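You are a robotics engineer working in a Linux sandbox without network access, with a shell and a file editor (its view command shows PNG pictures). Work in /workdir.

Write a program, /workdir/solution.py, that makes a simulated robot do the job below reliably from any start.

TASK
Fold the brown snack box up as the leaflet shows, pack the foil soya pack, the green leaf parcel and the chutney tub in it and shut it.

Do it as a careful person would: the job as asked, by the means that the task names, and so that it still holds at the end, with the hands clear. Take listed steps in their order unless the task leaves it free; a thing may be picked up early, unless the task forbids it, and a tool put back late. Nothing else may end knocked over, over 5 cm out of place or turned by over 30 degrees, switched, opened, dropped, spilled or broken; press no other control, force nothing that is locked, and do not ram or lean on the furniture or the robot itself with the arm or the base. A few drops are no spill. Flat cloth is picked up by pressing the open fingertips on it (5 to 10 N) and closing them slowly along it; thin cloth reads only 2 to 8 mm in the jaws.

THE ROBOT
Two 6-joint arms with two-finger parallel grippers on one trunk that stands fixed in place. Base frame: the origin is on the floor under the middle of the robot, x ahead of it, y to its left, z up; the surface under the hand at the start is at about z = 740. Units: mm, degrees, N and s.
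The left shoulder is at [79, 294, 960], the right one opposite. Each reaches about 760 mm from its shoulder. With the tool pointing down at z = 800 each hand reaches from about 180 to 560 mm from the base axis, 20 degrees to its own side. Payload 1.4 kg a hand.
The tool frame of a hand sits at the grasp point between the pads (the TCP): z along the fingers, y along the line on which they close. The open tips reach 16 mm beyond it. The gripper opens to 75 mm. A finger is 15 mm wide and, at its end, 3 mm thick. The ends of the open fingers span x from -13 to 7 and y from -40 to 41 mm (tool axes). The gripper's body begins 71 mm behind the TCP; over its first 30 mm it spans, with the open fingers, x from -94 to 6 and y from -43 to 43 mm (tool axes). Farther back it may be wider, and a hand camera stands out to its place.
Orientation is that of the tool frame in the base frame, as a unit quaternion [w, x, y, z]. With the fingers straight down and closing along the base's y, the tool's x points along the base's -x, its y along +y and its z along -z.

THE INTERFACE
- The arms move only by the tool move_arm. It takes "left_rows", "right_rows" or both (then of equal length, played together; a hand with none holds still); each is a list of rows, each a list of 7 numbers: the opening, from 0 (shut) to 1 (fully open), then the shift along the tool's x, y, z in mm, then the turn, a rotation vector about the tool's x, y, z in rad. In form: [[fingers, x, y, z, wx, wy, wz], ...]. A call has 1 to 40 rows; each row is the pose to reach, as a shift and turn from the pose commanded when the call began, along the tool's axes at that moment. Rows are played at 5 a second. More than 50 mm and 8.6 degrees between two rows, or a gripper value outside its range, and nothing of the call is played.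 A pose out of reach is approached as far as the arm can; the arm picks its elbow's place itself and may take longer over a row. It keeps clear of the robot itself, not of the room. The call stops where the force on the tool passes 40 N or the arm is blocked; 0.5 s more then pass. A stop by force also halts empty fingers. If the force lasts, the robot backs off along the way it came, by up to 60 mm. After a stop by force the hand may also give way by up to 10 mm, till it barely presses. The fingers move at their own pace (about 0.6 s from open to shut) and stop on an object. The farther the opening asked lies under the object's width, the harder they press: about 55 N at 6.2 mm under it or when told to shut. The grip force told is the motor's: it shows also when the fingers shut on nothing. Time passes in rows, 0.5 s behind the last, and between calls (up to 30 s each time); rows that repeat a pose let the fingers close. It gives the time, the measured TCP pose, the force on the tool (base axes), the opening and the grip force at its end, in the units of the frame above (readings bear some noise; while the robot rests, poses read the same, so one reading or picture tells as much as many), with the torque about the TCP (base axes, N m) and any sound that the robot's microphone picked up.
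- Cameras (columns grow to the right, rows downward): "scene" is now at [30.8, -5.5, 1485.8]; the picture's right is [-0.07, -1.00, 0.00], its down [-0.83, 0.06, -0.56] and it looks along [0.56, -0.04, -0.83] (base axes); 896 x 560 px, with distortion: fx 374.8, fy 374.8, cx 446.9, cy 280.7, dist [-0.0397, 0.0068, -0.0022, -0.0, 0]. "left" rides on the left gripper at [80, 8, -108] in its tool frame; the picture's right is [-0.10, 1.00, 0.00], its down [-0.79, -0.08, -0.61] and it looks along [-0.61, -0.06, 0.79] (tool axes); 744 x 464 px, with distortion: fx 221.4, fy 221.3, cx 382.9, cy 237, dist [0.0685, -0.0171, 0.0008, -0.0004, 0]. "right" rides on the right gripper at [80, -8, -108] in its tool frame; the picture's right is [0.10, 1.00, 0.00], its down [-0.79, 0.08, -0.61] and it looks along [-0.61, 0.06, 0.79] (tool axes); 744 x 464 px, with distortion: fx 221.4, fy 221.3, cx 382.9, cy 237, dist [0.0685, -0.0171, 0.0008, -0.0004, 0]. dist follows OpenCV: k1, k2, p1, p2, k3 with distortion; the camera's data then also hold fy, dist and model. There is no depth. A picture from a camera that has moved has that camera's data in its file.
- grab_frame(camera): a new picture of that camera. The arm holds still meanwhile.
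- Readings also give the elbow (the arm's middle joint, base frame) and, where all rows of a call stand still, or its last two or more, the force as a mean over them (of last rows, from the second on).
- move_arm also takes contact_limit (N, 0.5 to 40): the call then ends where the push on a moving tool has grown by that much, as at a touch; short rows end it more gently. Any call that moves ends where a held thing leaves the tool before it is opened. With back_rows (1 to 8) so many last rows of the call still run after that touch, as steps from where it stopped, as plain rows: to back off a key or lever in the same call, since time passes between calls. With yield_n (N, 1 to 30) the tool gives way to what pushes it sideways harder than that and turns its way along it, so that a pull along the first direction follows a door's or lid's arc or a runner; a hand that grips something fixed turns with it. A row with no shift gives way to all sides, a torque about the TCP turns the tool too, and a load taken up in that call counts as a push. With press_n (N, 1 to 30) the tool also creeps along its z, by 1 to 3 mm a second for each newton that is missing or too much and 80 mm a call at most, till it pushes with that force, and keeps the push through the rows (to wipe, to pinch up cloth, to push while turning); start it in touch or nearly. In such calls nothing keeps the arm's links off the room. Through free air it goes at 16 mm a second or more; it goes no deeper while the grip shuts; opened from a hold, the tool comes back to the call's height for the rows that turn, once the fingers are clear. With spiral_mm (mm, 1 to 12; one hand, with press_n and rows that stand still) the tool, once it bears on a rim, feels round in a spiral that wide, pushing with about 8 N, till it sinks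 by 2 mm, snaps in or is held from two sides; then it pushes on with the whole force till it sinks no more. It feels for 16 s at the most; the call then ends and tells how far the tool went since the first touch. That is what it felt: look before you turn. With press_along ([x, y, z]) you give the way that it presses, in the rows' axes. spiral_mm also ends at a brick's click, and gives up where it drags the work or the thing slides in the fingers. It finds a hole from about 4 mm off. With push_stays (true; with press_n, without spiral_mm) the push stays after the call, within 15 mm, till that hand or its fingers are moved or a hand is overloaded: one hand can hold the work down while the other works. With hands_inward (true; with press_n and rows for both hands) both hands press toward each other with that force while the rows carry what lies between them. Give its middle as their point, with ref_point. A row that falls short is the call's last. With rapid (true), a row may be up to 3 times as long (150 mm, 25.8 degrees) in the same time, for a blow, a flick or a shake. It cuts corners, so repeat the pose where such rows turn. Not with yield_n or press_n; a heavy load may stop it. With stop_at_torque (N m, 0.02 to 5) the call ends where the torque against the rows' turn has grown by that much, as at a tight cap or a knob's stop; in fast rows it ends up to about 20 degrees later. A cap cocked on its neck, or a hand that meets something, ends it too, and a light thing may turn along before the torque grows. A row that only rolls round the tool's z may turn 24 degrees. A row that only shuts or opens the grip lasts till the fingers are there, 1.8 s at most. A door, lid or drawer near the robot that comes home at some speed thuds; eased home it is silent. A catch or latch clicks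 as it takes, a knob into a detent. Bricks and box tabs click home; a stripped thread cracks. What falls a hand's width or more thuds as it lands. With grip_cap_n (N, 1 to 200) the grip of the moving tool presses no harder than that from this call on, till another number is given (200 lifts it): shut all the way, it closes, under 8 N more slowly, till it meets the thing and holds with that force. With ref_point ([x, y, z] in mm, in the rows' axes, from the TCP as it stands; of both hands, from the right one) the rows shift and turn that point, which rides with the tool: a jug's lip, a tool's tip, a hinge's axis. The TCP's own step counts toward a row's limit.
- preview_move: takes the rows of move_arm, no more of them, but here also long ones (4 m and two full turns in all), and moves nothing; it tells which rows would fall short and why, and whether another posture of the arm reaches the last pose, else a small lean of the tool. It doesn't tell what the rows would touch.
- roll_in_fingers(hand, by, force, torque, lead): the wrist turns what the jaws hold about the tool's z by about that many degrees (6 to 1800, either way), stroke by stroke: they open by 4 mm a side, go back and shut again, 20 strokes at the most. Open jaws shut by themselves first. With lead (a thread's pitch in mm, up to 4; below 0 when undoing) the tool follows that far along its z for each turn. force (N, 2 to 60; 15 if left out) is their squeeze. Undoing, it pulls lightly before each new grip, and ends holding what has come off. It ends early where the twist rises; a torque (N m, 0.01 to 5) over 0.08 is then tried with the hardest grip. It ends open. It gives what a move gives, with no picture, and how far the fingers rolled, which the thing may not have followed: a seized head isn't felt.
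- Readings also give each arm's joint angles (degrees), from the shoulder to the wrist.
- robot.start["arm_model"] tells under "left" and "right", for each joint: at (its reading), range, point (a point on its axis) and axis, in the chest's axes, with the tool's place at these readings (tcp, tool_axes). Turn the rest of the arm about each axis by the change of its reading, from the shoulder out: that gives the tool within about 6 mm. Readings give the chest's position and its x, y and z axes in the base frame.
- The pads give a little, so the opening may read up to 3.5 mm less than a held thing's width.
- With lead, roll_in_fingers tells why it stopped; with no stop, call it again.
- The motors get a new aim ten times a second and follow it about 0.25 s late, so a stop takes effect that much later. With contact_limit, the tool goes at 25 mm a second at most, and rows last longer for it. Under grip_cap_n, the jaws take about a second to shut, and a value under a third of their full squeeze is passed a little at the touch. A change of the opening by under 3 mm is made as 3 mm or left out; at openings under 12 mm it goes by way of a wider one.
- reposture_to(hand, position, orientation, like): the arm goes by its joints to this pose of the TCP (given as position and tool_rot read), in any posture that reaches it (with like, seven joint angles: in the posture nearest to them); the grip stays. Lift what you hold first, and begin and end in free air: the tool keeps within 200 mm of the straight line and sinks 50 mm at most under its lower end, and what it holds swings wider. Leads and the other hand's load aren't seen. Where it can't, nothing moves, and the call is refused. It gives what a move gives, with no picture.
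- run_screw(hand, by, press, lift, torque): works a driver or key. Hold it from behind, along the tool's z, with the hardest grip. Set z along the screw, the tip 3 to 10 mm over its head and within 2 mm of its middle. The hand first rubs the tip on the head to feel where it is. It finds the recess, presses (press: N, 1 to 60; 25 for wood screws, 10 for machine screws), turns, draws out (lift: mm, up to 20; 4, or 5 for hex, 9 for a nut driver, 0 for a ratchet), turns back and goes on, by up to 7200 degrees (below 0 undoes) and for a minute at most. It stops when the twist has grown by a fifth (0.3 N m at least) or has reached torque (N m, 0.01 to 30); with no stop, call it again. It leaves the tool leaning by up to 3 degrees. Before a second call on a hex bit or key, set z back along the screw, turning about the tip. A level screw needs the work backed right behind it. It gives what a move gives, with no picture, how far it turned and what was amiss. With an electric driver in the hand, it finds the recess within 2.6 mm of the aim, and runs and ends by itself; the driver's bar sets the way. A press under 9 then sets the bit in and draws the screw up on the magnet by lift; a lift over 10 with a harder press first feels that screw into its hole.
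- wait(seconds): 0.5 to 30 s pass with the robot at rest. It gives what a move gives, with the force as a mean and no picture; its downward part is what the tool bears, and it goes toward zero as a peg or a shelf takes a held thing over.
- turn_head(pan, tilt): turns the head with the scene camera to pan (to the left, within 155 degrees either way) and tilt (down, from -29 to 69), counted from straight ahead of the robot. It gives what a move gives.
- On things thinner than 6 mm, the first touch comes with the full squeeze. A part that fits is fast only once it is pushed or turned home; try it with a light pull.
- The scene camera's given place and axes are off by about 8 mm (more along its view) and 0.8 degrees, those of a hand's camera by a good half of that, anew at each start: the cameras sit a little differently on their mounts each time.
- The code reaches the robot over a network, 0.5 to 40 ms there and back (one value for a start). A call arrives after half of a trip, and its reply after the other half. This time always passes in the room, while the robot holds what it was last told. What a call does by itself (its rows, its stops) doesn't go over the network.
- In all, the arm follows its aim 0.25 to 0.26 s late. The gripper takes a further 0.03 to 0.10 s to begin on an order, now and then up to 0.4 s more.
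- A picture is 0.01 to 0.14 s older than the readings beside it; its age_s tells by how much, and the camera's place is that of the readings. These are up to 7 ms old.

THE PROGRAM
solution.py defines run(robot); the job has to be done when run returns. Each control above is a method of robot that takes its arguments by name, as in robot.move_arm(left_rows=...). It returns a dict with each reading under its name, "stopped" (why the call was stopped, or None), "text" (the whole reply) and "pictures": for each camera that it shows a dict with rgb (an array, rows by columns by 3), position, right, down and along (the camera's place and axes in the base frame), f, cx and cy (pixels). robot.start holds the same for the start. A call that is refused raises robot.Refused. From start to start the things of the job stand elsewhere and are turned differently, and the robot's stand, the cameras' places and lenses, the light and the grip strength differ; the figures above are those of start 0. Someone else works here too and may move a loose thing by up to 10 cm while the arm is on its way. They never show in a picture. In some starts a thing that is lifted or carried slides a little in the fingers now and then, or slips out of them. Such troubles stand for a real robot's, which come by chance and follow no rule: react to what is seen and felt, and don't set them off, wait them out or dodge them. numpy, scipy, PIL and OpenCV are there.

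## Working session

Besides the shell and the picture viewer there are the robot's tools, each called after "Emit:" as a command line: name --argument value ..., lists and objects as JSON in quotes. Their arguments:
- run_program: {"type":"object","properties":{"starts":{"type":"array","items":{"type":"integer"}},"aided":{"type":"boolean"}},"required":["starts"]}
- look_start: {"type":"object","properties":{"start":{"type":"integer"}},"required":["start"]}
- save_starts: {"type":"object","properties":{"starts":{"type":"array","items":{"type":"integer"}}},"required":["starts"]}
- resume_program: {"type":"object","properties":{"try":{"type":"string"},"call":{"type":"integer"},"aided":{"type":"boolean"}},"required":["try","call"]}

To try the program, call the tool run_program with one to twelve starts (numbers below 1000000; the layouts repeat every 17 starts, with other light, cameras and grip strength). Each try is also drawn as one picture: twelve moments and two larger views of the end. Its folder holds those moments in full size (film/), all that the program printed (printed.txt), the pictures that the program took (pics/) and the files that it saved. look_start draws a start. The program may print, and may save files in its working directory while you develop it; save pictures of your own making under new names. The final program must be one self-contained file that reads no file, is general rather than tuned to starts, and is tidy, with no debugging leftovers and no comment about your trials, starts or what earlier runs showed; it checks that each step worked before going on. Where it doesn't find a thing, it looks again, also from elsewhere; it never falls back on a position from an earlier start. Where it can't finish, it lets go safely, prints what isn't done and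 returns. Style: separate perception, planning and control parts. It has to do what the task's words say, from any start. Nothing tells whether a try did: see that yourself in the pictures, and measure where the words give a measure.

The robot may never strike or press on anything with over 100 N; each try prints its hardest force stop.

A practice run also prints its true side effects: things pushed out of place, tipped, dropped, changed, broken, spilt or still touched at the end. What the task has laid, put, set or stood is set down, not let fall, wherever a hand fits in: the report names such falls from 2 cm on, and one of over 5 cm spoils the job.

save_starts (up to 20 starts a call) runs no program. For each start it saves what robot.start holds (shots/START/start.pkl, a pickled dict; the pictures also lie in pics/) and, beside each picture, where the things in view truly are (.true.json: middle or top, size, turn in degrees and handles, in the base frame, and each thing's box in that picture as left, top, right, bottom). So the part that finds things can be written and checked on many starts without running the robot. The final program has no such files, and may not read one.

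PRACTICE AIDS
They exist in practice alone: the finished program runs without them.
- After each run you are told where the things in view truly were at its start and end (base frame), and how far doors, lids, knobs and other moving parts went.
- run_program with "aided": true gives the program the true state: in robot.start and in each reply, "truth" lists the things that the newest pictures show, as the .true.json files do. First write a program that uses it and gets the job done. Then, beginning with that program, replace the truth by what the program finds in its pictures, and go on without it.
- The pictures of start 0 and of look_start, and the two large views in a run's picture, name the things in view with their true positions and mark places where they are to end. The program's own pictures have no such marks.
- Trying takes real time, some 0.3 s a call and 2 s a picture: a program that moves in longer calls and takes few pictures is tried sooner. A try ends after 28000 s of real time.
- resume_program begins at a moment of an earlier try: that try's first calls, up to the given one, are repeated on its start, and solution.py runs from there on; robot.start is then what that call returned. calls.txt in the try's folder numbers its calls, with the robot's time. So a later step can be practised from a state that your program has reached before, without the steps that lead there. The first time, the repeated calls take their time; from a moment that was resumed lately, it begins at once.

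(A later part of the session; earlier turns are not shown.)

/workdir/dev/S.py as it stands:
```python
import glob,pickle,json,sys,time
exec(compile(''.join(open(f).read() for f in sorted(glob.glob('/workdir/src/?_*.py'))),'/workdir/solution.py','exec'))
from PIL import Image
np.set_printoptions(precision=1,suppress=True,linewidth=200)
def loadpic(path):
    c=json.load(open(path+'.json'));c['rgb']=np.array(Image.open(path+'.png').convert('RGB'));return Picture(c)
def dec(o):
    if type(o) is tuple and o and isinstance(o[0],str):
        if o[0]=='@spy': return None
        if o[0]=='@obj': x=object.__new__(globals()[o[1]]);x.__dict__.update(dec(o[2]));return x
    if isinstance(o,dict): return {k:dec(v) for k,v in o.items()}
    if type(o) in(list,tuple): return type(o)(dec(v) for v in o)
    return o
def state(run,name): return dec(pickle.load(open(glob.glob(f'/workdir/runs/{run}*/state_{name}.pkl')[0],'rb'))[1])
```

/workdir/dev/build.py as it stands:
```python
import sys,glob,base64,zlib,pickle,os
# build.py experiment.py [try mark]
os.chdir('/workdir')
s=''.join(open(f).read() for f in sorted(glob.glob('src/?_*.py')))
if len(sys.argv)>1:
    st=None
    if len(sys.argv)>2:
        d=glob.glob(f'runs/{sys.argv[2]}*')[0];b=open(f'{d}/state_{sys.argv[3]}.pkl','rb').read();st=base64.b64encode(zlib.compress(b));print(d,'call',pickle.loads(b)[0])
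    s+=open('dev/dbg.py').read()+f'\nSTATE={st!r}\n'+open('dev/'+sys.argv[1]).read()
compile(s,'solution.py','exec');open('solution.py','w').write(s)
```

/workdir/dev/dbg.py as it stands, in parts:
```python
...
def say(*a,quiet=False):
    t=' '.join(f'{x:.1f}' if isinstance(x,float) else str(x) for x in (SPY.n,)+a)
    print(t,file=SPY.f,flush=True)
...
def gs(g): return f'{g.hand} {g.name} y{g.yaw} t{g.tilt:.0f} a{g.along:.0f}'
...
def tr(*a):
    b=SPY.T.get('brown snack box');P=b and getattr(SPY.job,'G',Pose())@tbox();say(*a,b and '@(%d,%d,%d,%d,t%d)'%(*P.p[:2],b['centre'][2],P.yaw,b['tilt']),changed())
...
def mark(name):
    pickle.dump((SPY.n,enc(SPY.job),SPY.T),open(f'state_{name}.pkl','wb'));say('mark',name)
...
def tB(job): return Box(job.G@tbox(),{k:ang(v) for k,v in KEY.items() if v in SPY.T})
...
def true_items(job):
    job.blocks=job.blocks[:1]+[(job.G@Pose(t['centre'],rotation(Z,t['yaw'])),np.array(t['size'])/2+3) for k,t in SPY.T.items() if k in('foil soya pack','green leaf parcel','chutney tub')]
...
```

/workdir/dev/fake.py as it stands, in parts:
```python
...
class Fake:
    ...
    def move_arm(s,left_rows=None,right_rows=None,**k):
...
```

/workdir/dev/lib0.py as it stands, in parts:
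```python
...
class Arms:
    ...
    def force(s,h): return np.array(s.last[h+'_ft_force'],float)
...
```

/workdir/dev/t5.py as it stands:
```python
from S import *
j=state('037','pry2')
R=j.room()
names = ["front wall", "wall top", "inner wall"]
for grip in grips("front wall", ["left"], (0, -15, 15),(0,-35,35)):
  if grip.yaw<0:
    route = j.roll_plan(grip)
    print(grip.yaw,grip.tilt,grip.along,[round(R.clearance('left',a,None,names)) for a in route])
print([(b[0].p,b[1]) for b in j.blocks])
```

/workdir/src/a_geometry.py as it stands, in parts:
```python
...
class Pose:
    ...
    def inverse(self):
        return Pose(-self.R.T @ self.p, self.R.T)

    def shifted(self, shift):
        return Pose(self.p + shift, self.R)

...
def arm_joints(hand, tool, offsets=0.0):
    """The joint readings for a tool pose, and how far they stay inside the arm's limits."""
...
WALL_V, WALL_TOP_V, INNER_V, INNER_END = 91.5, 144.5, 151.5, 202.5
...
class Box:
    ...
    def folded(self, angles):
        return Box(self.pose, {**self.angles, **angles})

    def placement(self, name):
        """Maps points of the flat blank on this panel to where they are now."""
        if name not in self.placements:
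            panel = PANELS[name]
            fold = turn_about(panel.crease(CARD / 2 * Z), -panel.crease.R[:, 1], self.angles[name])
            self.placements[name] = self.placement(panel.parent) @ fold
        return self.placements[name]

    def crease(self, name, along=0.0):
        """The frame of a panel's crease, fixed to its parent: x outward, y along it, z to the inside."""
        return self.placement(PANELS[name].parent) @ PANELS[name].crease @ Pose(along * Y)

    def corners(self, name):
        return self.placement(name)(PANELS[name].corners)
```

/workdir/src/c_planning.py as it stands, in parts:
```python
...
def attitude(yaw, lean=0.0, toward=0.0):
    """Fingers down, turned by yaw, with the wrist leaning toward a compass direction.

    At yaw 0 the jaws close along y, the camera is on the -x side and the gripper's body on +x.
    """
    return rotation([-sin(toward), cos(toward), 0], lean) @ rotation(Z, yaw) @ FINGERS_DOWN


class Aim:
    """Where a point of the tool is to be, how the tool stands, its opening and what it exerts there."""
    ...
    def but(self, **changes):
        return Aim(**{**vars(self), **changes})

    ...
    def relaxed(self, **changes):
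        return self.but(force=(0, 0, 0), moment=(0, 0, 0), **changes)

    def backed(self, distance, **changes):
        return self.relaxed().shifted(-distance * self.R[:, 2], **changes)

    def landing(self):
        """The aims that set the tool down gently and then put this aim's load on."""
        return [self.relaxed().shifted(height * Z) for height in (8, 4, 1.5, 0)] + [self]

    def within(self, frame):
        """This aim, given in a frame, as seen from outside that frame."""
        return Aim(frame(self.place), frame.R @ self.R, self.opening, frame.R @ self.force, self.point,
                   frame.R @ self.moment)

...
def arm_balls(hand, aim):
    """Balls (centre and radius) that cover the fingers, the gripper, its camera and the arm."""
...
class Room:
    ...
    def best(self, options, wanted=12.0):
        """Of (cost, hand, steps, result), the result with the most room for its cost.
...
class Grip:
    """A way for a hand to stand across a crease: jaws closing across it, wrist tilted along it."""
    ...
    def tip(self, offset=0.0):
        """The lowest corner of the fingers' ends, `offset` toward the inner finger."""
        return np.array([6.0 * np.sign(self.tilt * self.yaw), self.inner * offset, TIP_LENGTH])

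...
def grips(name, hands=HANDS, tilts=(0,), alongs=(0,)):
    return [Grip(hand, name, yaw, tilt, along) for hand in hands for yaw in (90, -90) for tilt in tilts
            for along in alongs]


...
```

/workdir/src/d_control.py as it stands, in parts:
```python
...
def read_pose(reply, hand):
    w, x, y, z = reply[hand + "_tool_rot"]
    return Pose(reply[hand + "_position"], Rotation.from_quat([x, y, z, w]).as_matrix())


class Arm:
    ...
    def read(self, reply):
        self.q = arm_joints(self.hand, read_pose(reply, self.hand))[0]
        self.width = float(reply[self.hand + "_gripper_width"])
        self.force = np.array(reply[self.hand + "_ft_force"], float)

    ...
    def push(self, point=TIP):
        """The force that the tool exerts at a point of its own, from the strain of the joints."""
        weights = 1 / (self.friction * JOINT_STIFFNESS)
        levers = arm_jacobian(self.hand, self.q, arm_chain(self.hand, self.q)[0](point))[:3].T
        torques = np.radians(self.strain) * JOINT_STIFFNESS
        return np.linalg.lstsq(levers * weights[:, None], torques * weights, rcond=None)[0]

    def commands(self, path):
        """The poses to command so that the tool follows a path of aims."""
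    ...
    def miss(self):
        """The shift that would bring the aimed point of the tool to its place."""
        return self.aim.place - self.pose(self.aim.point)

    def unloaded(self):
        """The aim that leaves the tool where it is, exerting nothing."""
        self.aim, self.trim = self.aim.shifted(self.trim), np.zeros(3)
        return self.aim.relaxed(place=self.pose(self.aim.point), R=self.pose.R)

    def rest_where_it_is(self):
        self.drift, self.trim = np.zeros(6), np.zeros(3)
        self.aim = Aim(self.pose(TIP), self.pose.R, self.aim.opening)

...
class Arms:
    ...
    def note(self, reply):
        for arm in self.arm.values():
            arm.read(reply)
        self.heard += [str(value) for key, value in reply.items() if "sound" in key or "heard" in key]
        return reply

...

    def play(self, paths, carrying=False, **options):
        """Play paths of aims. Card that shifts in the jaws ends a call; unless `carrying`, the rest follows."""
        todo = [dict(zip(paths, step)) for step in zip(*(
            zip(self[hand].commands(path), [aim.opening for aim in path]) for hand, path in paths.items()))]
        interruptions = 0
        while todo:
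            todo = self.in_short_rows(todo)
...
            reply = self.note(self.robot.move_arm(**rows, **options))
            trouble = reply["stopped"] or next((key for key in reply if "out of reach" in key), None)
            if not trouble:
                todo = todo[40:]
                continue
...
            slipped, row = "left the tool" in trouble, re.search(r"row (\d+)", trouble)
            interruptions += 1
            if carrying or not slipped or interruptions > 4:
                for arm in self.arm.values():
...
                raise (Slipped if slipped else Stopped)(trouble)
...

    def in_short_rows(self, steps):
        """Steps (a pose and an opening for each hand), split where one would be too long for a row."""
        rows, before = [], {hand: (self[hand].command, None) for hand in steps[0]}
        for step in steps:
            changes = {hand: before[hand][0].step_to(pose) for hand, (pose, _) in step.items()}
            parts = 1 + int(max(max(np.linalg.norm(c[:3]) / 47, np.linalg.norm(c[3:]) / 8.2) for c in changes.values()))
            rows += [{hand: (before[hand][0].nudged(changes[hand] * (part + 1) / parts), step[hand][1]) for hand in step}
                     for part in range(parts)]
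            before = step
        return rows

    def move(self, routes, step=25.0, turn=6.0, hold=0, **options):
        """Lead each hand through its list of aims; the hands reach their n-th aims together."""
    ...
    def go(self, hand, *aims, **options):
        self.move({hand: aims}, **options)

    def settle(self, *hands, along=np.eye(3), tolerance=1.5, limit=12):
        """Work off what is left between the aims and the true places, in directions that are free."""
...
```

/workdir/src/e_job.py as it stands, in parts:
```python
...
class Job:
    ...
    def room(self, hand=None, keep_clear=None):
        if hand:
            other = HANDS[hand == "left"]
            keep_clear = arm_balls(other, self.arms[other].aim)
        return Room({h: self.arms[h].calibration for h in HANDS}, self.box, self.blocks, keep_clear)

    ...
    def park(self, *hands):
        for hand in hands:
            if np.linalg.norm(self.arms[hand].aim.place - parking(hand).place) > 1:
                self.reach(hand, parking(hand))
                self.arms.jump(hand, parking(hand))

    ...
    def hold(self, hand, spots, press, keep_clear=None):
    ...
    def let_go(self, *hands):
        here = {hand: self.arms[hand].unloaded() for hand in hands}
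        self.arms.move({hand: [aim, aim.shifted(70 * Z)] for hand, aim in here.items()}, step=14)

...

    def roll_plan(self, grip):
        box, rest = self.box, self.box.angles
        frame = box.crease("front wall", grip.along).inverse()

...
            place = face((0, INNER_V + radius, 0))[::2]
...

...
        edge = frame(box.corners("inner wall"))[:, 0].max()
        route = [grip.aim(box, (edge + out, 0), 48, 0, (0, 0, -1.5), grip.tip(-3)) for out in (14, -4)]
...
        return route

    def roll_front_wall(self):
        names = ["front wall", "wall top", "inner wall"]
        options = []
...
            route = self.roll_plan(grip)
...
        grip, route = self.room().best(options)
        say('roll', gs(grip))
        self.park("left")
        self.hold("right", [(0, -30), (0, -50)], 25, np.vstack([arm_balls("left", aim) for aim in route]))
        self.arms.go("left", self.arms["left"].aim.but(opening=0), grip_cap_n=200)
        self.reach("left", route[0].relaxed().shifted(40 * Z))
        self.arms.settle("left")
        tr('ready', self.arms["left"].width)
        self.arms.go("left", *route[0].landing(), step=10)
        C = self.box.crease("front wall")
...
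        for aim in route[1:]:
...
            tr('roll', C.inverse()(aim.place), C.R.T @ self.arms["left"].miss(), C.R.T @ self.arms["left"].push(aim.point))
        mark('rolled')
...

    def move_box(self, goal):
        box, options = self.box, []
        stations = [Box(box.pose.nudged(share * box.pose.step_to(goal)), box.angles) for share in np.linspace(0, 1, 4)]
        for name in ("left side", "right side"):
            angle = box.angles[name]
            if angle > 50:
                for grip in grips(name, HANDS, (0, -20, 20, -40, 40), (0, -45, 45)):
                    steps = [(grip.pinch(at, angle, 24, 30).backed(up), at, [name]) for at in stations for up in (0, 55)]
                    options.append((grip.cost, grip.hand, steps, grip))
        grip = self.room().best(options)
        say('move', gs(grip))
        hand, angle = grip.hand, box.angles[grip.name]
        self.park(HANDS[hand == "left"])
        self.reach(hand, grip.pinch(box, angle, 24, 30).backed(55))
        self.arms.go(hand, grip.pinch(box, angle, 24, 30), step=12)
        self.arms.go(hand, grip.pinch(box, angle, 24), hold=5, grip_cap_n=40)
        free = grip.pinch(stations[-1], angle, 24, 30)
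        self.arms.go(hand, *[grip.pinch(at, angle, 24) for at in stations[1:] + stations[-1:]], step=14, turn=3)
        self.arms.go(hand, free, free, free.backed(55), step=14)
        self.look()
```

```bash
cd /workdir; python - <<'E'
s=open('src/d_control.py').read()
a=s.index("    def play(self");b=s.index("    def in_short_rows(self")
s=s[:a]+'''    def play(self, paths, carrying=False, **options):
        """Play paths of aims. Card that shifts in the jaws ends a call; unless `carrying`, the rest follows."""
        todo = [dict(zip(paths, step)) for step in zip(*(
            zip(self[hand].commands(path), [aim.opening for aim in path]) for hand, path in paths.items()))]
        interruptions = 0
        while todo:
            todo = self.in_short_rows(todo)
            rows = {hand + "_rows": self[hand].rows([step[hand] for step in todo[:40]]) for hand in todo[0]}
            reply = self.note(self.robot.move_arm(**rows, **options))
            trouble = reply["stopped"] or next((key for key in reply if "out of reach" in key), None)
            if not trouble:
                todo = todo[40:]
                continue
            loaded = {hand: (arm.command, arm.aim.opening) for hand, arm in self.arm.items() if arm.aim.force.any()}
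            for hand, arm in self.arm.items():  # a stop takes the load off both arms
                arm.command = read_pose(reply, hand)
            slipped, row = "left the tool" in trouble, re.search(r"row (\\d+)", trouble)
            interruptions += 1
            if carrying or not slipped or interruptions > 4:
                for arm in self.arm.values():
                    arm.rest_where_it_is()
                raise (Slipped if slipped else Stopped)(trouble)
            todo = [{**loaded, **step} for step in todo[min(int(row[1]) if row else 40, len(todo)) - 1:]]

'''+s[b:]
open('src/d_control.py','w').write(s)
s=open('src/e_job.py').read()
a=s.index("    def roll_plan(self");b=s.index("    def move_box(self")
s=s[:a]+'''    def roll_plan(self, grip):
        box, rest = self.box, self.box.angles
        frame = box.crease("front wall", grip.along).inverse()

        def pushing(wall, top, inner, radius, angle, opening, push, pull):
            face = frame @ box.folded({"front wall": wall, "wall top": top, "inner wall": inner}).placement("inner wall")
            place = face((0, INNER_V + radius, 0))[::2]
            return grip.aim(box, place, angle, opening, face.R @ [0, pull, push], grip.tip(opening / 2 + 2))

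        wall, top, inner = rest["front wall"], rest["wall top"], rest["inner wall"]
        edge = frame(box.corners("inner wall"))[:, 0].max()
        route = [grip.aim(box, (edge + out, 0), 48, 0, (0, 0, -1.5), grip.tip(-3)) for out in (14, -4)]
        for share in np.linspace(0, 1, 8)[1:]:
            load = min(2.5 * share, 1)
            route.append(pushing(wall + share * (90 - wall), top + 12 * load, inner + 18 * load, max(24, 46 - 36 * share),
                                 45 + 35 * share, 0, 3 * load, 1.5 * share))
        route += [pushing(92, 35, 42, 24, 85, 35, 8, 6), pushing(92, 60, 45, 25, 85, 60, 9, 7), pushing(92, 85, 45, 27, 88, 60, 9, 7)]
        return route

    def roll_front_wall(self):
        names = ["front wall", "wall top", "inner wall"]
        options = []
        for grip in grips("front wall", ["left"], (0, -15, 15), (0, 35, -35)):
            route = self.roll_plan(grip)
            options.append((grip.cost, "left", [(aim, None, names) for aim in route], (grip, route)))
        grip, route = self.room().best(options)
        say('roll', gs(grip))
        self.park("left")
        self.hold("right", [(0, -30), (0, -50)], 25, np.vstack([arm_balls("left", aim) for aim in route]))
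        self.arms.go("left", self.arms["left"].aim.but(opening=0), grip_cap_n=200)
        self.reach("left", route[0].relaxed().shifted(40 * Z))
        self.arms.settle("left")
        tr('ready', self.arms["left"].width)
        self.arms.go("left", *route[0].landing(), step=10)
        C = self.box.crease("front wall")
        holding = self.arms["right"].aim
        for aim in route[1:]:
            self.arms.move({"left": [aim], "right": [holding.but(force=holding.force - 0.6 * aim.force * [1, 1, 0])]}, step=10)
            tr('roll', C.inverse()(aim.place), C.R.T @ self.arms["left"].miss(), C.R.T @ self.arms["left"].push(aim.point))
        mark('rolled')
        for opening, reach, height, press in ((45, 26, 32, 12), (30, 22, 26, 12), (18, 13, 24, 12), (0, 5, 22, 14)):
            aim = grip.aim(self.box, (-reach, height), 90, opening, (0, 0, -press), grip.tip(opening / 2))
            self.arms.move({"left": [aim], "right": [holding]}, hold=2, grip_cap_n=20)
            tr('squeeze', self.arms["left"].width, C.R.T @ self.arms["left"].miss())
        self.look()
        mark('squeezed')
        self.arms.go("left", aim.relaxed(), aim.relaxed(opening=30), hold=3)
        tr('opened')

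'''+s[b:]
open('src/e_job.py','w').write(s)
E
cd dev; cat > x6.py <<'E'
Job.look=true_look
def experiment(job):
    true_items(job)
    job.roll_front_wall()
E
python build.py x6.py 037 pry2; python t5.py
```

```text
runs/037_start6 call 244
-90 0 0 [-2, 4, 42, 68, 51, 40, 37, 38, 42, 29, 32, 27]
-90 0 -35 [-2, 5, 44, 61, 45, 34, 28, 26, 30, 11, 19, 22]
-90 0 35 [2, 4, 46, 72, 54, 42, 33, 28, 27, 17, 23, 19]
-90 -15 0 [-1, 10, 44, 66, 49, 40, 37, 38, 42, 25, 32, 30]
-90 -15 -35 [-4, 4, 43, 62, 46, 35, 28, 26, 29, 11, 20, 22]
-90 -15 35 [11, 13, 53, 53, 53, 45, 36, 31, 30, 20, 24, 19]
-90 15 0 [-3, 0, 31, 31, 30, 27, 21, 14, 4, 1, 8, 7]
-90 15 -35 [-2, 2, 13, 13, 11, 8, 0, -112, -134, -135, -132, -131]
-90 15 35 [-8, 0, 40, 45, 44, 41, 33, 27, 22, 17, 23, 19]
[(array([ 760., -200.,  870.]), (100, 250, 130)), (array([410.6, 286.9, 750. ]), array([56. , 30. , 13.5])), (array([519.8, 275.8, 750. ]), array([58. , 23. , 13.5])), (array([640.9, 213.9, 750. ]), array([27. , 27. , 13.5]))]
```

Emit:
resume_program --try "037_start6" --call 244 --aided true

```text
start 6: the program ran to its end; ended at 539 s after 29 calls; force stops 0; side effects: snack box is still touched; snack box inner is still touched; picture: runs/040_start6/film.png
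truly, at the start (base frame, mm): brown snack box middle [414.0, -35.0, 741.0], turned 146.0 degrees; foil soya pack middle [343.0, 250.0, 750.0], turned 120.0 degrees; brown snack box inside top [413.0, -37.0, 743.0], turned 146.0 degrees; green leaf parcel middle [519.0, 263.0, 750.0], turned 127.0 degrees; chutney tub middle [639.0, 199.0, 750.0], turned -158.0 degrees; brown snack box right back ear middle [254.0, -69.0, 741.0], turned to 0.0 degrees (shut 90.0, open 0.0); brown snack box right side middle [321.0, 29.0, 741.0], turned to 0.0 degrees (shut 90.0, open 0.0); brown snack box back wall middle [347.0, -133.0, 741.0], turned to -0.0 degrees (shut 90.0, open 0.0); brown snack box right lid wing middle [197.0, -171.0, 741.0], turned to 0.0 degrees (shut 90.0, open 0.0); brown snack box right front ear middle [387.0, 126.0, 741.0], turned to -0.0 degrees (shut 90.0, open 0.0); brown snack box lid middle [284.0, -226.0, 741.0], turned to -0.0 degrees (shut 90.0, open 0.0); brown snack box left back ear middle [441.0, -196.0, 741.0], turned to 0.0 degrees (shut 90.0, open 0.0); brown snack box front wall middle [481.0, 62.0, 741.0], turned to -0.0 degrees (shut 90.0, open 0.0); brown snack box left side middle [507.0, -99.0, 741.0], turned to -0.0 degrees (shut 90.0, open 0.0); brown snack box left lid wing middle [366.0, -287.0, 741.0], turned to 0.0 degrees (shut 90.0, open 0.0); brown snack box wall top middle [498.0, 87.0, 741.0], turned to -0.0 degrees (shut 90.0, open 0.0)
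truly, at the end (base frame, mm): brown snack box middle [386.0, -26.0, 741.0], turned 178.0 degrees; foil soya pack middle [410.0, 276.0, 750.0], turned 121.0 degrees; brown snack box inside top [386.0, -28.0, 743.0], turned 178.0 degrees; green leaf parcel middle [519.0, 263.0, 750.0], turned 127.0 degrees; chutney tub middle [639.0, 199.0, 750.0], turned -158.0 degrees; brown snack box wall top middle [390.0, 103.0, 784.0], turned to 12.1 degrees (shut 90.0, open 0.0); brown snack box front wall middle [390.0, 84.0, 761.0], turned to 47.6 degrees (shut 90.0, open 0.0); brown snack box inner wall middle [390.0, 102.0, 813.0], turned to 36.9 degrees (shut 90.0, open 0.0); brown snack box right front ear middle [331.0, 66.0, 768.0], turned to 86.8 degrees (shut 90.0, open 0.0); brown snack box right back ear middle [325.0, -116.0, 768.0], turned to 82.8 degrees (shut 90.0, open 0.0); brown snack box back wall middle [382.0, -144.0, 741.0], turned to 0.0 degrees (shut 90.0, open 0.0); brown snack box left back ear middle [444.0, -120.0, 772.0], turned to 81.9 degrees (shut 90.0, open 0.0); brown snack box left front ear middle [450.0, 63.0, 772.0], turned to 84.3 degrees (shut 90.0, open 0.0); brown snack box right side middle [299.0, -23.0, 768.0], turned to 89.3 degrees (shut 90.0, open 0.0); brown snack box left side middle [476.0, -29.0, 768.0], turned to 82.5 degrees (shut 90.0, open 0.0); brown snack box lid middle [379.0, -257.0, 741.0], turned to -0.0 degrees (shut 90.0, open 0.0)
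truly, parts that move: brown snack box right back ear turns from 90 (shut) to 0 (open) degrees: 0 at the start, 0 to 82.8 on the way, 82.8 at the end; brown snack box right side turns from 90 (shut) to 0 (open) degrees: 0 at the start, 0 to 92 on the way, 89.3 at the end; brown snack box back wall turns from 90 (shut) to 0 (open) degrees: -0 at the start, -0 to -0 on the way, 0 at the end; brown snack box right lid wing turns from 90 (shut) to 0 (open) degrees: 0 at the start, 0 to 0 on the way, 0 at the end; brown snack box right front ear turns from 90 (shut) to 0 (open) degrees: -0 at the start, -0 to 98.2 on the way, 86.8 at the end; brown snack box lid turns from 90 (shut) to 0 (open) degrees: -0 at the start, -0 to -0 on the way, -0 at the end; brown snack box left back ear turns from 90 (shut) to 0 (open) degrees: 0 at the start, 0 to 81.9 on the way, 81.9 at the end; brown snack box front wall turns from 90 (shut) to 0 (open) degrees: -0 at the start, -0.1 to 90.8 on the way, 47.6 at the end
```

```bash
bash /workdir/dev/L
```

```text
/workdir/runs/040_start6
244 roll left front wall y-90 t-15 a35
253 ready 0.0 @(392,-15,741,-1,t0) RS=89 LS=83 RFE=91 LFE=80 RBE=83 LBE=82 IW=20
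255 roll [103.9  35.    0. ] [-6.9  2.3  0.3] [-1.5 -0.1 -1.8] @(392,-15,741,-1,t0) 
256 roll [88.9 35.  42.5] [-0.5 -0.7 -3. ] [0.1 0.1 0.1] @(392,-15,741,-1,t0) FW=12 WT=6 IW=30
257 roll [68.7 35.  60.8] [-0.9  3.7 -6.3] [-1.6 -0.  -0.7] @(392,-15,741,-1,t0) FW=23 WT=10 IW=38
258 roll [48.1 35.  70.4] [  4.1   7.3 -10.9] [-1.8  0.1 -1.8] @(391,-15,741,-1,t0) FW=41
259 roll [32.5 35.  74.4] [  5.    8.4 -12.6] [-1.6  0.1 -2. ] @(391,-15,741,-1,t0) FW=52
260 roll [16.1 35.  78.5] [  7.4   9.6 -10.5] [-1.1  0.1 -1.8] @(391,-15,741,-1,t0) LS=81 LFE=85 FW=67
261 roll [-1.5 35.  80.1] [ 9.4  9.8 -9. ] [-0.5  0.1 -0.9] @(391,-15,741,-1,t0) LFE=88 FW=82 WT=8 IW=33
262 roll [-19.   35.   77.8] [ 6.7 10.1 -7.7] [-0.8  0.4 -0.6] @(391,-15,741,-1,t0) LFE=91 FW=90 IW=35
263 roll [-29.3  35.   66.1] [24.6  8.  -5. ] [-1.8 -0.1 -2.3] @(391,-15,741,-1,t0) RFE=98 LFE=92 WT=20 IW=59
264 roll [-32.4  35.   51.9] [ 35.5  10.2 -22.5] [ 1.2 -1.1 -5.6] @(391,-15,741,-1,t0) LFE=88 FW=82 WT=27 IW=78
265 roll [-29.9  35.   37.9] [-25.3  12.8  15.8] [-0.4  1.4 -1.9] @(391,-15,741,-1,t0) RS=92 RFE=94 LFE=84 FW=35 WT=10 IW=40
265 mark rolled
266 squeeze 45.0 [-22.9  13.7  12. ] @(391,-15,741,-1,t0) FW=47
267 squeeze 32.0 [-35.1  12.9   7.2] @(391,-15,741,-1,t0) RS=90 RFE=87 FW=44 WT=12 IW=43
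268 squeeze 28.1 [-33.4  12.8   3.8] @(391,-15,741,-1,t0) WT=16 IW=39
269 squeeze 28.1 [-34.5  12.4   0.4] @(391,-15,741,-1,t0) 
272 look @(391,-15,741,-1,t0) 
272 mark squeezed
273 opened @(391,-15,741,-1,t0) FW=48 WT=12 IW=37
273 end @(391,-15,741,-1,t0) 
273 mark end
```

```bash
cd /workdir/dev; cat > x6.py <<'E'
Job.look=true_look
def experiment(job):
    self=job;A=job.arms
    A['right'].command=read_pose(SPY.start,'right');A['right'].rest_where_it_is()
    job.box=tB(job)
    grip=Grip('left','front wall',-90,-15,35);C = self.box.crease("front wall")
    aim = grip.aim(self.box, (-5, 18), 90, 0, (0, 0, -28), grip.tip(0))
    A.go('left',aim,hold=3,grip_cap_n=60);tr('down',A['left'].width,C.R.T@A['left'].miss(),A['left'].force)
    for cap in (25,15,10,25,12,8,25):
        A.go('left',aim,hold=8,grip_cap_n=cap);tr('cap',cap,A['left'].width,C.R.T@A['left'].miss(),A['left'].force)
    job.look();mark('squeezed')
    A.go('left',aim.relaxed(),aim.relaxed(opening=30),hold=3);tr('opened')
E
python build.py x6.py 039 squeezed
```

```text
runs/039_start6 call 277
```

Emit:
resume_program --try "039_start6" --call 277 --aided true

```text
start 6: the program ran to its end; ended at 565 s after 12 calls; force stops 0; side effects: snack box front is still touched; snack box inner is still touched; picture: runs/041_start6/film.png
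truly, at the start (base frame, mm): brown snack box middle [414.0, -35.0, 741.0], turned 146.0 degrees; foil soya pack middle [343.0, 250.0, 750.0], turned 120.0 degrees; brown snack box inside top [413.0, -37.0, 743.0], turned 146.0 degrees; green leaf parcel middle [519.0, 263.0, 750.0], turned 127.0 degrees; chutney tub middle [639.0, 199.0, 750.0], turned -158.0 degrees; brown snack box right back ear middle [254.0, -69.0, 741.0], turned to 0.0 degrees (shut 90.0, open 0.0); brown snack box right side middle [321.0, 29.0, 741.0], turned to 0.0 degrees (shut 90.0, open 0.0); brown snack box back wall middle [347.0, -133.0, 741.0], turned to -0.0 degrees (shut 90.0, open 0.0); brown snack box right lid wing middle [197.0, -171.0, 741.0], turned to 0.0 degrees (shut 90.0, open 0.0); brown snack box right front ear middle [387.0, 126.0, 741.0], turned to -0.0 degrees (shut 90.0, open 0.0); brown snack box lid middle [284.0, -226.0, 741.0], turned to -0.0 degrees (shut 90.0, open 0.0); brown snack box left back ear middle [441.0, -196.0, 741.0], turned to 0.0 degrees (shut 90.0, open 0.0); brown snack box front wall middle [481.0, 62.0, 741.0], turned to -0.0 degrees (shut 90.0, open 0.0); brown snack box left side middle [507.0, -99.0, 741.0], turned to -0.0 degrees (shut 90.0, open 0.0); brown snack box left lid wing middle [366.0, -287.0, 741.0], turned to 0.0 degrees (shut 90.0, open 0.0); brown snack box wall top middle [498.0, 87.0, 741.0], turned to -0.0 degrees (shut 90.0, open 0.0)
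truly, at the end (base frame, mm): brown snack box middle [364.0, 1.0, 743.0], turned 178.0 degrees; foil soya pack middle [410.0, 276.0, 750.0], turned 121.0 degrees; brown snack box inside top [364.0, 0.0, 745.0], turned 178.0 degrees; green leaf parcel middle [519.0, 263.0, 750.0], turned 127.0 degrees; chutney tub middle [639.0, 199.0, 750.0], turned -158.0 degrees; brown snack box inner wall middle [368.0, 77.0, 779.0], turned to 111.2 degrees (shut 90.0, open 0.0); brown snack box front wall middle [368.0, 93.0, 771.0], turned to 88.2 degrees (shut 90.0, open 0.0); brown snack box right front ear middle [311.0, 92.0, 771.0], turned to 89.6 degrees (shut 90.0, open 0.0); brown snack box wall top middle [368.0, 91.0, 800.0], turned to 42.7 degrees (shut 90.0, open 0.0); brown snack box left back ear middle [418.0, -97.0, 768.0], turned to 76.1 degrees (shut 90.0, open 0.0); brown snack box back wall middle [359.0, -117.0, 742.0], turned to 0.5 degrees (shut 90.0, open 0.0); brown snack box right back ear middle [303.0, -88.0, 768.0], turned to 82.6 degrees (shut 90.0, open 0.0); brown snack box left side middle [451.0, -3.0, 770.0], turned to 89.7 degrees (shut 90.0, open 0.0); brown snack box right side middle [278.0, 5.0, 770.0], turned to 90.0 degrees (shut 90.0, open 0.0); brown snack box lid middle [354.0, -230.0, 741.0], turned to 0.3 degrees (shut 90.0, open 0.0); brown snack box left lid wing middle [457.0, -238.0, 742.0], turned to 0.3 degrees (shut 90.0, open 0.0)
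truly, parts that move: brown snack box right back ear turns from 90 (shut) to 0 (open) degrees: 0 at the start, 0 to 82.8 on the way, 82.6 at the end; brown snack box right side turns from 90 (shut) to 0 (open) degrees: 0 at the start, 0 to 90.3 on the way, 90 at the end; brown snack box back wall turns from 90 (shut) to 0 (open) degrees: -0 at the start, -1.2 to 2.6 on the way, 0.5 at the end; brown snack box right lid wing turns from 90 (shut) to 0 (open) degrees: 0 at the start, 0 to 0 on the way, 0 at the end; brown snack box right front ear turns from 90 (shut) to 0 (open) degrees: -0 at the start, -0 to 90 on the way, 89.6 at the end; brown snack box lid turns from 90 (shut) to 0 (open) degrees: -0 at the start, -0.2 to 0.3 on the way, 0.3 at the end; brown snack box left back ear turns from 90 (shut) to 0 (open) degrees: 0 at the start, 0 to 81.9 on the way, 76.1 at the end; brown snack box front wall turns from 90 (shut) to 0 (open) degrees: -0 at the start, -0 to 90.6 on the way, 88.2 at the end
```

```bash
bash /workdir/dev/L
```

```text
/workdir/runs/041_start6
278 down 8.3 [-1.5  3.3 14.5] [ 3.9 -3.  18.9] @(376,-3,743,-1,t1) RS=90 LS=90 RFE=90 LFE=90 RBE=83 LBE=82 FW=90 WT=58 IW=121
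279 cap 25 8.6 [-0.6  4.5 14.1] [ 2.4 -1.5 18.8] @(376,-3,743,-1,t1) 
280 cap 15 8.6 [-0.2  4.5 14. ] [ 1.9 -1.4 18.3] @(376,-3,743,-1,t1) 
281 cap 10 8.8 [-0.   4.5 13.9] [ 2.5 -0.9 18.1] @(376,-3,743,-1,t1) 
282 cap 25 8.6 [ 0.2  4.5 13.8] [ 1.1 -1.  17.4] @(376,-3,743,-1,t1) 
283 cap 12 8.8 [-0.3  4.6 13.8] [ 2.  -0.4 17.7] @(376,-3,743,-1,t1) 
284 cap 8 8.8 [-0.3  4.6 13.8] [ 2.7 -2.5 18.1] @(376,-3,743,-1,t1) 
285 cap 25 8.6 [ 0.1  4.4 13.8] [ 1.9 -1.3 18.7] @(376,-3,742,-1,t1) 
288 look @(376,-3,742,-1,t1) 
288 mark squeezed
289 opened @(369,11,743,-1,t1) LBE=76 FW=88 WT=43 IW=111
289 end @(369,11,743,-1,t1) 
289 mark end
```

```bash
cd /workdir/dev; cat > x6.py <<'E'
Job.look=true_look
def experiment(job):
    self=job;A=job.arms
    job.let_go('right')
    for cap in (14,22,35):
        job.box=tB(job)
        grip=Grip('left','front wall',-90,-15,10);C = self.box.crease("front wall")
        aim = grip.aim(self.box, (-4, 26), 90, 44, (0, 0, 0), grip.tip(0))
        A.go('left',A['left'].aim.but(opening=50),aim,hold=2);A.settle('left');tr('up',C.R.T@A['left'].miss())
        A.go('left',aim.but(opening=0),hold=8,grip_cap_n=cap);tr('cap',cap,A['left'].width,C.R.T@A['left'].miss(),A['left'].force)
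        for p in (15,30):
            A.go('left',aim.but(opening=0,force=-p*Z),hold=3,grip_cap_n=cap);tr('down',A['left'].width,C.R.T@A['left'].miss(),A['left'].force)
        a=A['left'].unloaded()
        A.go('left',a,a.but(opening=44),hold=3);tr('opened')
E
python build.py x6.py 041 end
```

```text
runs/041_start6 call 289
```

Emit:
resume_program --try "041_start6" --call 289 --aided true

```text
start 6: the program ran to its end; ended at 604 s after 22 calls; force stops 0; side effects: snack box is still touched; snack box front is still touched; snack box inner is still touched; picture: runs/042_start6/film.png
truly, at the start (base frame, mm): brown snack box middle [414.0, -35.0, 741.0], turned 146.0 degrees; foil soya pack middle [343.0, 250.0, 750.0], turned 120.0 degrees; brown snack box inside top [413.0, -37.0, 743.0], turned 146.0 degrees; green leaf parcel middle [519.0, 263.0, 750.0], turned 127.0 degrees; chutney tub middle [639.0, 199.0, 750.0], turned -158.0 degrees; brown snack box right back ear middle [254.0, -69.0, 741.0], turned to 0.0 degrees (shut 90.0, open 0.0); brown snack box right side middle [321.0, 29.0, 741.0], turned to 0.0 degrees (shut 90.0, open 0.0); brown snack box back wall middle [347.0, -133.0, 741.0], turned to -0.0 degrees (shut 90.0, open 0.0); brown snack box right lid wing middle [197.0, -171.0, 741.0], turned to 0.0 degrees (shut 90.0, open 0.0); brown snack box right front ear middle [387.0, 126.0, 741.0], turned to -0.0 degrees (shut 90.0, open 0.0); brown snack box lid middle [284.0, -226.0, 741.0], turned to -0.0 degrees (shut 90.0, open 0.0); brown snack box left back ear middle [441.0, -196.0, 741.0], turned to 0.0 degrees (shut 90.0, open 0.0); brown snack box front wall middle [481.0, 62.0, 741.0], turned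 to -0.0 degrees (shut 90.0, open 0.0); brown snack box left side middle [507.0, -99.0, 741.0], turned to -0.0 degrees (shut 90.0, open 0.0); brown snack box left lid wing middle [366.0, -287.0, 741.0], turned to 0.0 degrees (shut 90.0, open 0.0); brown snack box wall top middle [498.0, 87.0, 741.0], turned to -0.0 degrees (shut 90.0, open 0.0)
truly, at the end (base frame, mm): brown snack box middle [368.0, 81.0, 741.0], turned 174.0 degrees; foil soya pack middle [410.0, 276.0, 750.0], turned 121.0 degrees; brown snack box inside top [367.0, 80.0, 743.0], turned 174.0 degrees; green leaf parcel middle [519.0, 263.0, 750.0], turned 127.0 degrees; chutney tub middle [639.0, 199.0, 750.0], turned -158.0 degrees; brown snack box front wall middle [377.0, 175.0, 768.0], turned to 85.2 degrees (shut 90.0, open 0.0); brown snack box inner wall middle [375.0, 153.0, 784.0], turned to 97.4 degrees (shut 90.0, open 0.0); brown snack box right front ear middle [320.0, 175.0, 768.0], turned to 89.7 degrees (shut 90.0, open 0.0); brown snack box wall top middle [378.0, 175.0, 797.0], turned to 35.3 degrees (shut 90.0, open 0.0); brown snack box left back ear middle [417.0, -21.0, 769.0], turned to 73.8 degrees (shut 90.0, open 0.0); brown snack box left front ear middle [435.0, 163.0, 769.0], turned to 89.1 degrees (shut 90.0, open 0.0); brown snack box back wall middle [355.0, -36.0, 741.0], turned to -0.0 degrees (shut 90.0, open 0.0); brown snack box right side middle [281.0, 90.0, 768.0], turned to 89.2 degrees (shut 90.0, open 0.0); brown snack box right back ear middle [300.0, -4.0, 768.0], turned to 82.4 degrees (shut 90.0, open 0.0); brown snack box lid middle [343.0, -149.0, 741.0], turned to 0.0 degrees (shut 90.0, open 0.0); brown snack box left side middle [455.0, 72.0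, 768.0], turned to 87.5 degrees (shut 90.0, open 0.0)
truly, parts that move: brown snack box right back ear turns from 90 (shut) to 0 (open) degrees: 0 at the start, 0 to 82.7 on the way, 82.4 at the end; brown snack box right side turns from 90 (shut) to 0 (open) degrees: 0 at the start, 0 to 90.3 on the way, 89.2 at the end; brown snack box back wall turns from 90 (shut) to 0 (open) degrees: -0 at the start, -2.2 to 2.7 on the way, -0 at the end; brown snack box right lid wing turns from 90 (shut) to 0 (open) degrees: 0 at the start, 0 to 0 on the way, 0 at the end; brown snack box right front ear turns from 90 (shut) to 0 (open) degrees: -0 at the start, -0 to 90.8 on the way, 89.7 at the end; brown snack box lid turns from 90 (shut) to 0 (open) degrees: -0 at the start, -1 to 1.8 on the way, 0 at the end; brown snack box left back ear turns from 90 (shut) to 0 (open) degrees: 0 at the start, 0 to 81.9 on the way, 73.8 at the end; brown snack box front wall turns from 90 (shut) to 0 (open) degrees: -0 at the start, -0 to 90.6 on the way, 85.2 at the end
```

```bash
bash /workdir/dev/L
```

```text
/workdir/runs/042_start6
291 up [ 0.1 -0.3  0.3] @(382,25,752,-4,t4) RS=90 LS=89 RFE=89 LFE=90 RBE=83 LBE=74 FW=82 WT=25 IW=104 LID=2
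292 cap 14 43.4 [ 0.2 -0.3 -0.1] [ 1.5 -0.4 -2.2] @(382,24,753,-4,t4) WT=22 IW=108
293 down 37.2 [ -8.3 -11.8  18.5] [ 0.1 -1.   1.2] @(373,31,744,-3,t1) FW=86 WT=27 IW=113 LID=-0
294 down 29.4 [-10.2 -14.3  21.8] [ 0.4  1.8 16.7] @(371,31,741,-3,t0) LS=87 FW=90 WT=39 IW=115
295 opened @(370,34,741,-3,t0) FW=87 IW=102
298 up [-0.4 -0.4 -1. ] @(385,49,762,-4,t3) FW=85 WT=35 IW=95
299 cap 22 41.1 [-0.9 -0.4 -1.1] [-1.1  0.6  0.3] @(384,48,765,-4,t2) WT=24 IW=109 BW=-2
300 down 40.3 [ -7.3 -15.1  18.9] [-2.3  1.7  2.4] @(371,56,744,-4,t2) FW=86 IW=112 BW=2
301 down 29.4 [-10.5 -17.1  21.7] [-0.3  0.2 14.9] @(369,54,741,-4,t0) FW=90 WT=39 IW=115
302 opened @(370,61,741,-4,t0) FW=86 IW=96
303 ! stopped stopped in row 5 (left hand): the held thing left the tool; the commanded pose is now the measured one
307 up [-0.1 -0.3 -0.9] @(384,75,764,-6,t3) WT=27 IW=101 BW=-1
308 cap 35 41.3 [ 0.1  0.4 -1.6] [-0.3  0.  -0.4] @(385,74,766,-6,t3) WT=12 IW=117
309 down 41.1 [ -6.4 -13.5  15.6] [0.1 0.  2.1] @(371,81,746,-6,t3) IW=119 BW=3
310 down 23.4 [-11.8 -15.6  21.8] [ 1.8  2.2 12.8] @(370,80,741,-5,t0) FW=90 WT=39 IW=122 BW=0
311 opened @(371,91,741,-5,t0) FW=85 WT=35 IW=97
311 end @(371,91,741,-5,t0) 
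311 mark end
```

```bash
cd /workdir/dev; cat > x6.py <<'E'
Job.look=true_look
def experiment(job):
    self=job;A=job.arms
    a=A['left'].aim.but(opening=75);A.go('left',a,a,a,a.backed(70));job.look()
    C = self.box.crease("front wall")
    best=None
    for yaw in (0,180):
        aim=Aim((-4,0,60),attitude(yaw),60).within(C)
        if arm_joints('left',aim.tool)[1]>5: best=aim
    aim=best
    job.reach('left',aim.shifted(20*Z));A.settle('left');tr('above');mark('above')
    A.go('left',*aim.landing(),step=10)
    for p in (8,16,24,32):
        A.go('left',aim.but(force=-p*Z),hold=3);tr('press',p,C.R.T@A['left'].miss(),A['left'].force)
    job.look();mark('pressed')
    job.let_go('left');job.look()
E
python build.py x6.py 042 end
```

```text
runs/042_start6 call 311
```

Emit:
resume_program --try "042_start6" --call 311 --aided true

```text
start 6: the program ran to its end; ended at 620 s after 17 calls; force stops 0; side effects: none; picture: runs/043_start6/film.png
truly, at the start (base frame, mm): brown snack box middle [414.0, -35.0, 741.0], turned 146.0 degrees; foil soya pack middle [343.0, 250.0, 750.0], turned 120.0 degrees; brown snack box inside top [413.0, -37.0, 743.0], turned 146.0 degrees; green leaf parcel middle [519.0, 263.0, 750.0], turned 127.0 degrees; chutney tub middle [639.0, 199.0, 750.0], turned -158.0 degrees; brown snack box right back ear middle [254.0, -69.0, 741.0], turned to 0.0 degrees (shut 90.0, open 0.0); brown snack box right side middle [321.0, 29.0, 741.0], turned to 0.0 degrees (shut 90.0, open 0.0); brown snack box back wall middle [347.0, -133.0, 741.0], turned to -0.0 degrees (shut 90.0, open 0.0); brown snack box right lid wing middle [197.0, -171.0, 741.0], turned to 0.0 degrees (shut 90.0, open 0.0); brown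 snack box right front ear middle [387.0, 126.0, 741.0], turned to -0.0 degrees (shut 90.0, open 0.0); brown snack box lid middle [284.0, -226.0, 741.0], turned to -0.0 degrees (shut 90.0, open 0.0); brown snack box left back ear middle [441.0, -196.0, 741.0], turned to 0.0 degrees (shut 90.0, open 0.0); brown snack box front wall middle [481.0, 62.0, 741.0], turned to -0.0 degrees (shut 90.0, open 0.0); brown snack box left side middle [507.0, -99.0, 741.0], turned to -0.0 degrees (shut 90.0, open 0.0); brown snack box left lid wing middle [366.0, -287.0, 741.0], turned to 0.0 degrees (shut 90.0, open 0.0); brown snack box wall top middle [498.0, 87.0, 741.0], turned to -0.0 degrees (shut 90.0, open 0.0)
truly, at the end (base frame, mm): brown snack box middle [362.0, 68.0, 742.0], turned 175.0 degrees; foil soya pack middle [410.0, 276.0, 750.0], turned 121.0 degrees; brown snack box inside top [362.0, 66.0, 743.0], turned 175.0 degrees; green leaf parcel middle [519.0, 263.0, 750.0], turned 127.0 degrees; chutney tub middle [639.0, 199.0, 750.0], turned -158.0 degrees; brown snack box left back ear middle [414.0, -33.0, 770.0], turned to 73.8 degrees (shut 90.0, open 0.0); brown snack box inner wall middle [371.0, 168.0, 798.0], turned to 81.3 degrees (shut 90.0, open 0.0); brown snack box back wall middle [352.0, -50.0, 741.0], turned to -0.0 degrees (shut 90.0, open 0.0); brown snack box wall top middle [373.0, 192.0, 787.0], turned to 29.4 degrees (shut 90.0, open 0.0); brown snack box right back ear middle [297.0, -19.0, 768.0], turned to 82.4 degrees (shut 90.0, open 0.0); brown snack box front wall middle [372.0, 176.0, 763.0], turned to 52.1 degrees (shut 90.0, open 0.0); brown snack box right front ear middle [312.0, 157.0, 768.0], turned to 97.3 degrees (shut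 90.0, open 0.0); brown snack box left front ear middle [430.0, 153.0, 770.0], turned to 86.4 degrees (shut 90.0, open 0.0); brown snack box lid middle [342.0, -162.0, 741.0], turned to 0.0 degrees (shut 90.0, open 0.0); brown snack box left side middle [451.0, 60.0, 768.0], turned to 85.3 degrees (shut 90.0, open 0.0); brown snack box left lid wing middle [444.0, -175.0, 742.0], turned to 0.5 degrees (shut 90.0, open 0.0)
truly, parts that move: brown snack box right back ear turns from 90 (shut) to 0 (open) degrees: 0 at the start, 0 to 82.6 on the way, 82.4 at the end; brown snack box right side turns from 90 (shut) to 0 (open) degrees: 0 at the start, 0 to 90.1 on the way, 90.1 at the end; brown snack box back wall turns from 90 (shut) to 0 (open) degrees: -0 at the start, -2.2 to 2.7 on the way, -0 at the end; brown snack box right lid wing turns from 90 (shut) to 0 (open) degrees: 0 at the start, 0 to 0 on the way, 0 at the end; brown snack box right front ear turns from 90 (shut) to 0 (open) degrees: -0 at the start, -0 to 98.9 on the way, 97.3 at the end; brown snack box lid turns from 90 (shut) to 0 (open) degrees: -0 at the start, -1 to 1.8 on the way, 0 at the end; brown snack box left back ear turns from 90 (shut) to 0 (open) degrees: 0 at the start, 0 to 76.1 on the way, 73.8 at the end; brown snack box front wall turns from 90 (shut) to 0 (open) degrees: -0 at the start, -0 to 90.5 on the way, 52.1 at the end
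```

```bash
bash /workdir/dev/L
```

```text
/workdir/runs/043_start6
315 look @(367,78,742,-4,t0) RS=89 LS=85 RFE=90 LFE=86 RBE=82 LBE=74 FW=52 WT=29 IW=81
316 above @(367,78,742,-4,t0) 
316 mark above
318 press 8 [ 3.1 -1.7  3.2] [-0.9 -0.4  9.5] @(367,78,741,-4,t0) LS=90 LFE=88 WT=31 IW=91
319 press 16 [ 2.8 -2.1  2.6] [-3.2  0.8 17.4] @(367,78,741,-4,t0) RFE=91
320 press 24 [ 2.4 -2.9  2.5] [-1.5  0.7 27.1] @(367,78,741,-4,t0) RFE=95 LFE=92 FW=54
321 press 32 [ 1.1 -6.3  5.7] [-0.1  0.5 33.8] @(367,78,741,-4,t0) RFE=99 LFE=96
324 look @(367,78,741,-4,t0) 
324 mark pressed
328 look @(366,78,742,-4,t0) LS=85 RFE=97 LFE=86 FW=52 IW=81
328 end @(366,78,742,-4,t0) 
328 mark end
```

```bash
cd /workdir; python - <<'E'
s=open('src/e_job.py').read()
s=s.replace("max(24, 46 - 36 * share),\n                                 45 + 35 * share, 0, 3 * load, 1.5 * share))","max(30, 46 - 32 * share),\n                                 45 + 35 * share, 0, 2.5 * load, 0))")
s=s.replace("route += [pushing(92, 35, 42, 24, 85, 35, 8, 6), pushing(92, 60, 45, 25, 85, 60, 9, 7), pushing(92, 85, 45, 27, 88, 60, 9, 7)]",
"route += [pushing(90, 15, 60, 30, 85, 35, 5, 1), pushing(88, 18, 85, 32, 85, 70, 6, 1), pushing(88, 20, 115, 34, 88, 70, 8, 3)]")
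a=s.index("        for opening, reach, height, press in");b=s.index("    def move_box(self")
s=s[:a]+'''        for opening, reach, height, press in ((45, 26, 32, 4), (30, 22, 28, 4), (18, 13, 26, 3), (0, 5, 26, 2)):
            aim = grip.aim(self.box, (-reach, height), 90, opening, (0, 0, -press), grip.tip(opening / 2))
            self.arms.move({"left": [aim], "right": [holding]}, hold=2, grip_cap_n=60)
            tr('squeeze', self.arms["left"].width, C.R.T @ self.arms["left"].miss())
        mark('squeezed')
        for cap in (12, 18):
            self.arms.go("left", aim.but(opening=18), hold=3)
            tr('eased', self.arms["left"].width, C.R.T @ self.arms["left"].miss())
            for press in (12, 22, 32):
                self.arms.go("left", aim.but(force=-press * Z), hold=3, grip_cap_n=cap)
                tr('drag', cap, press, self.arms["left"].width, C.R.T @ self.arms["left"].miss(), self.arms["left"].force)
        self.look()

'''+s[b:]
open('src/e_job.py','w').write(s)
E
cd dev; cat > x6.py <<'E'
Job.look=true_look
def experiment(job):
    true_items(job)
    job.roll_front_wall()
E
python build.py x6.py 037 pry2; python t5.py | head -6
```

```text
runs/037_start6 call 244
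-90 0 0 [-2, 4, 42, 68, 51, 43, 42, 43, 46, 30, 33, 29]
-90 0 -35 [-2, 5, 44, 61, 45, 36, 32, 31, 35, 15, 30, 25]
-90 0 35 [2, 4, 46, 72, 55, 44, 36, 32, 32, 20, 24, 16]
-90 -15 0 [-1, 10, 44, 67, 49, 43, 42, 43, 47, 26, 36, 31]
-90 -15 -35 [-4, 4, 43, 63, 47, 37, 32, 30, 34, 15, 31, 25]
-90 -15 35 [11, 13, 53, 53, 53, 47, 39, 35, 35, 23, 25, 15]
```

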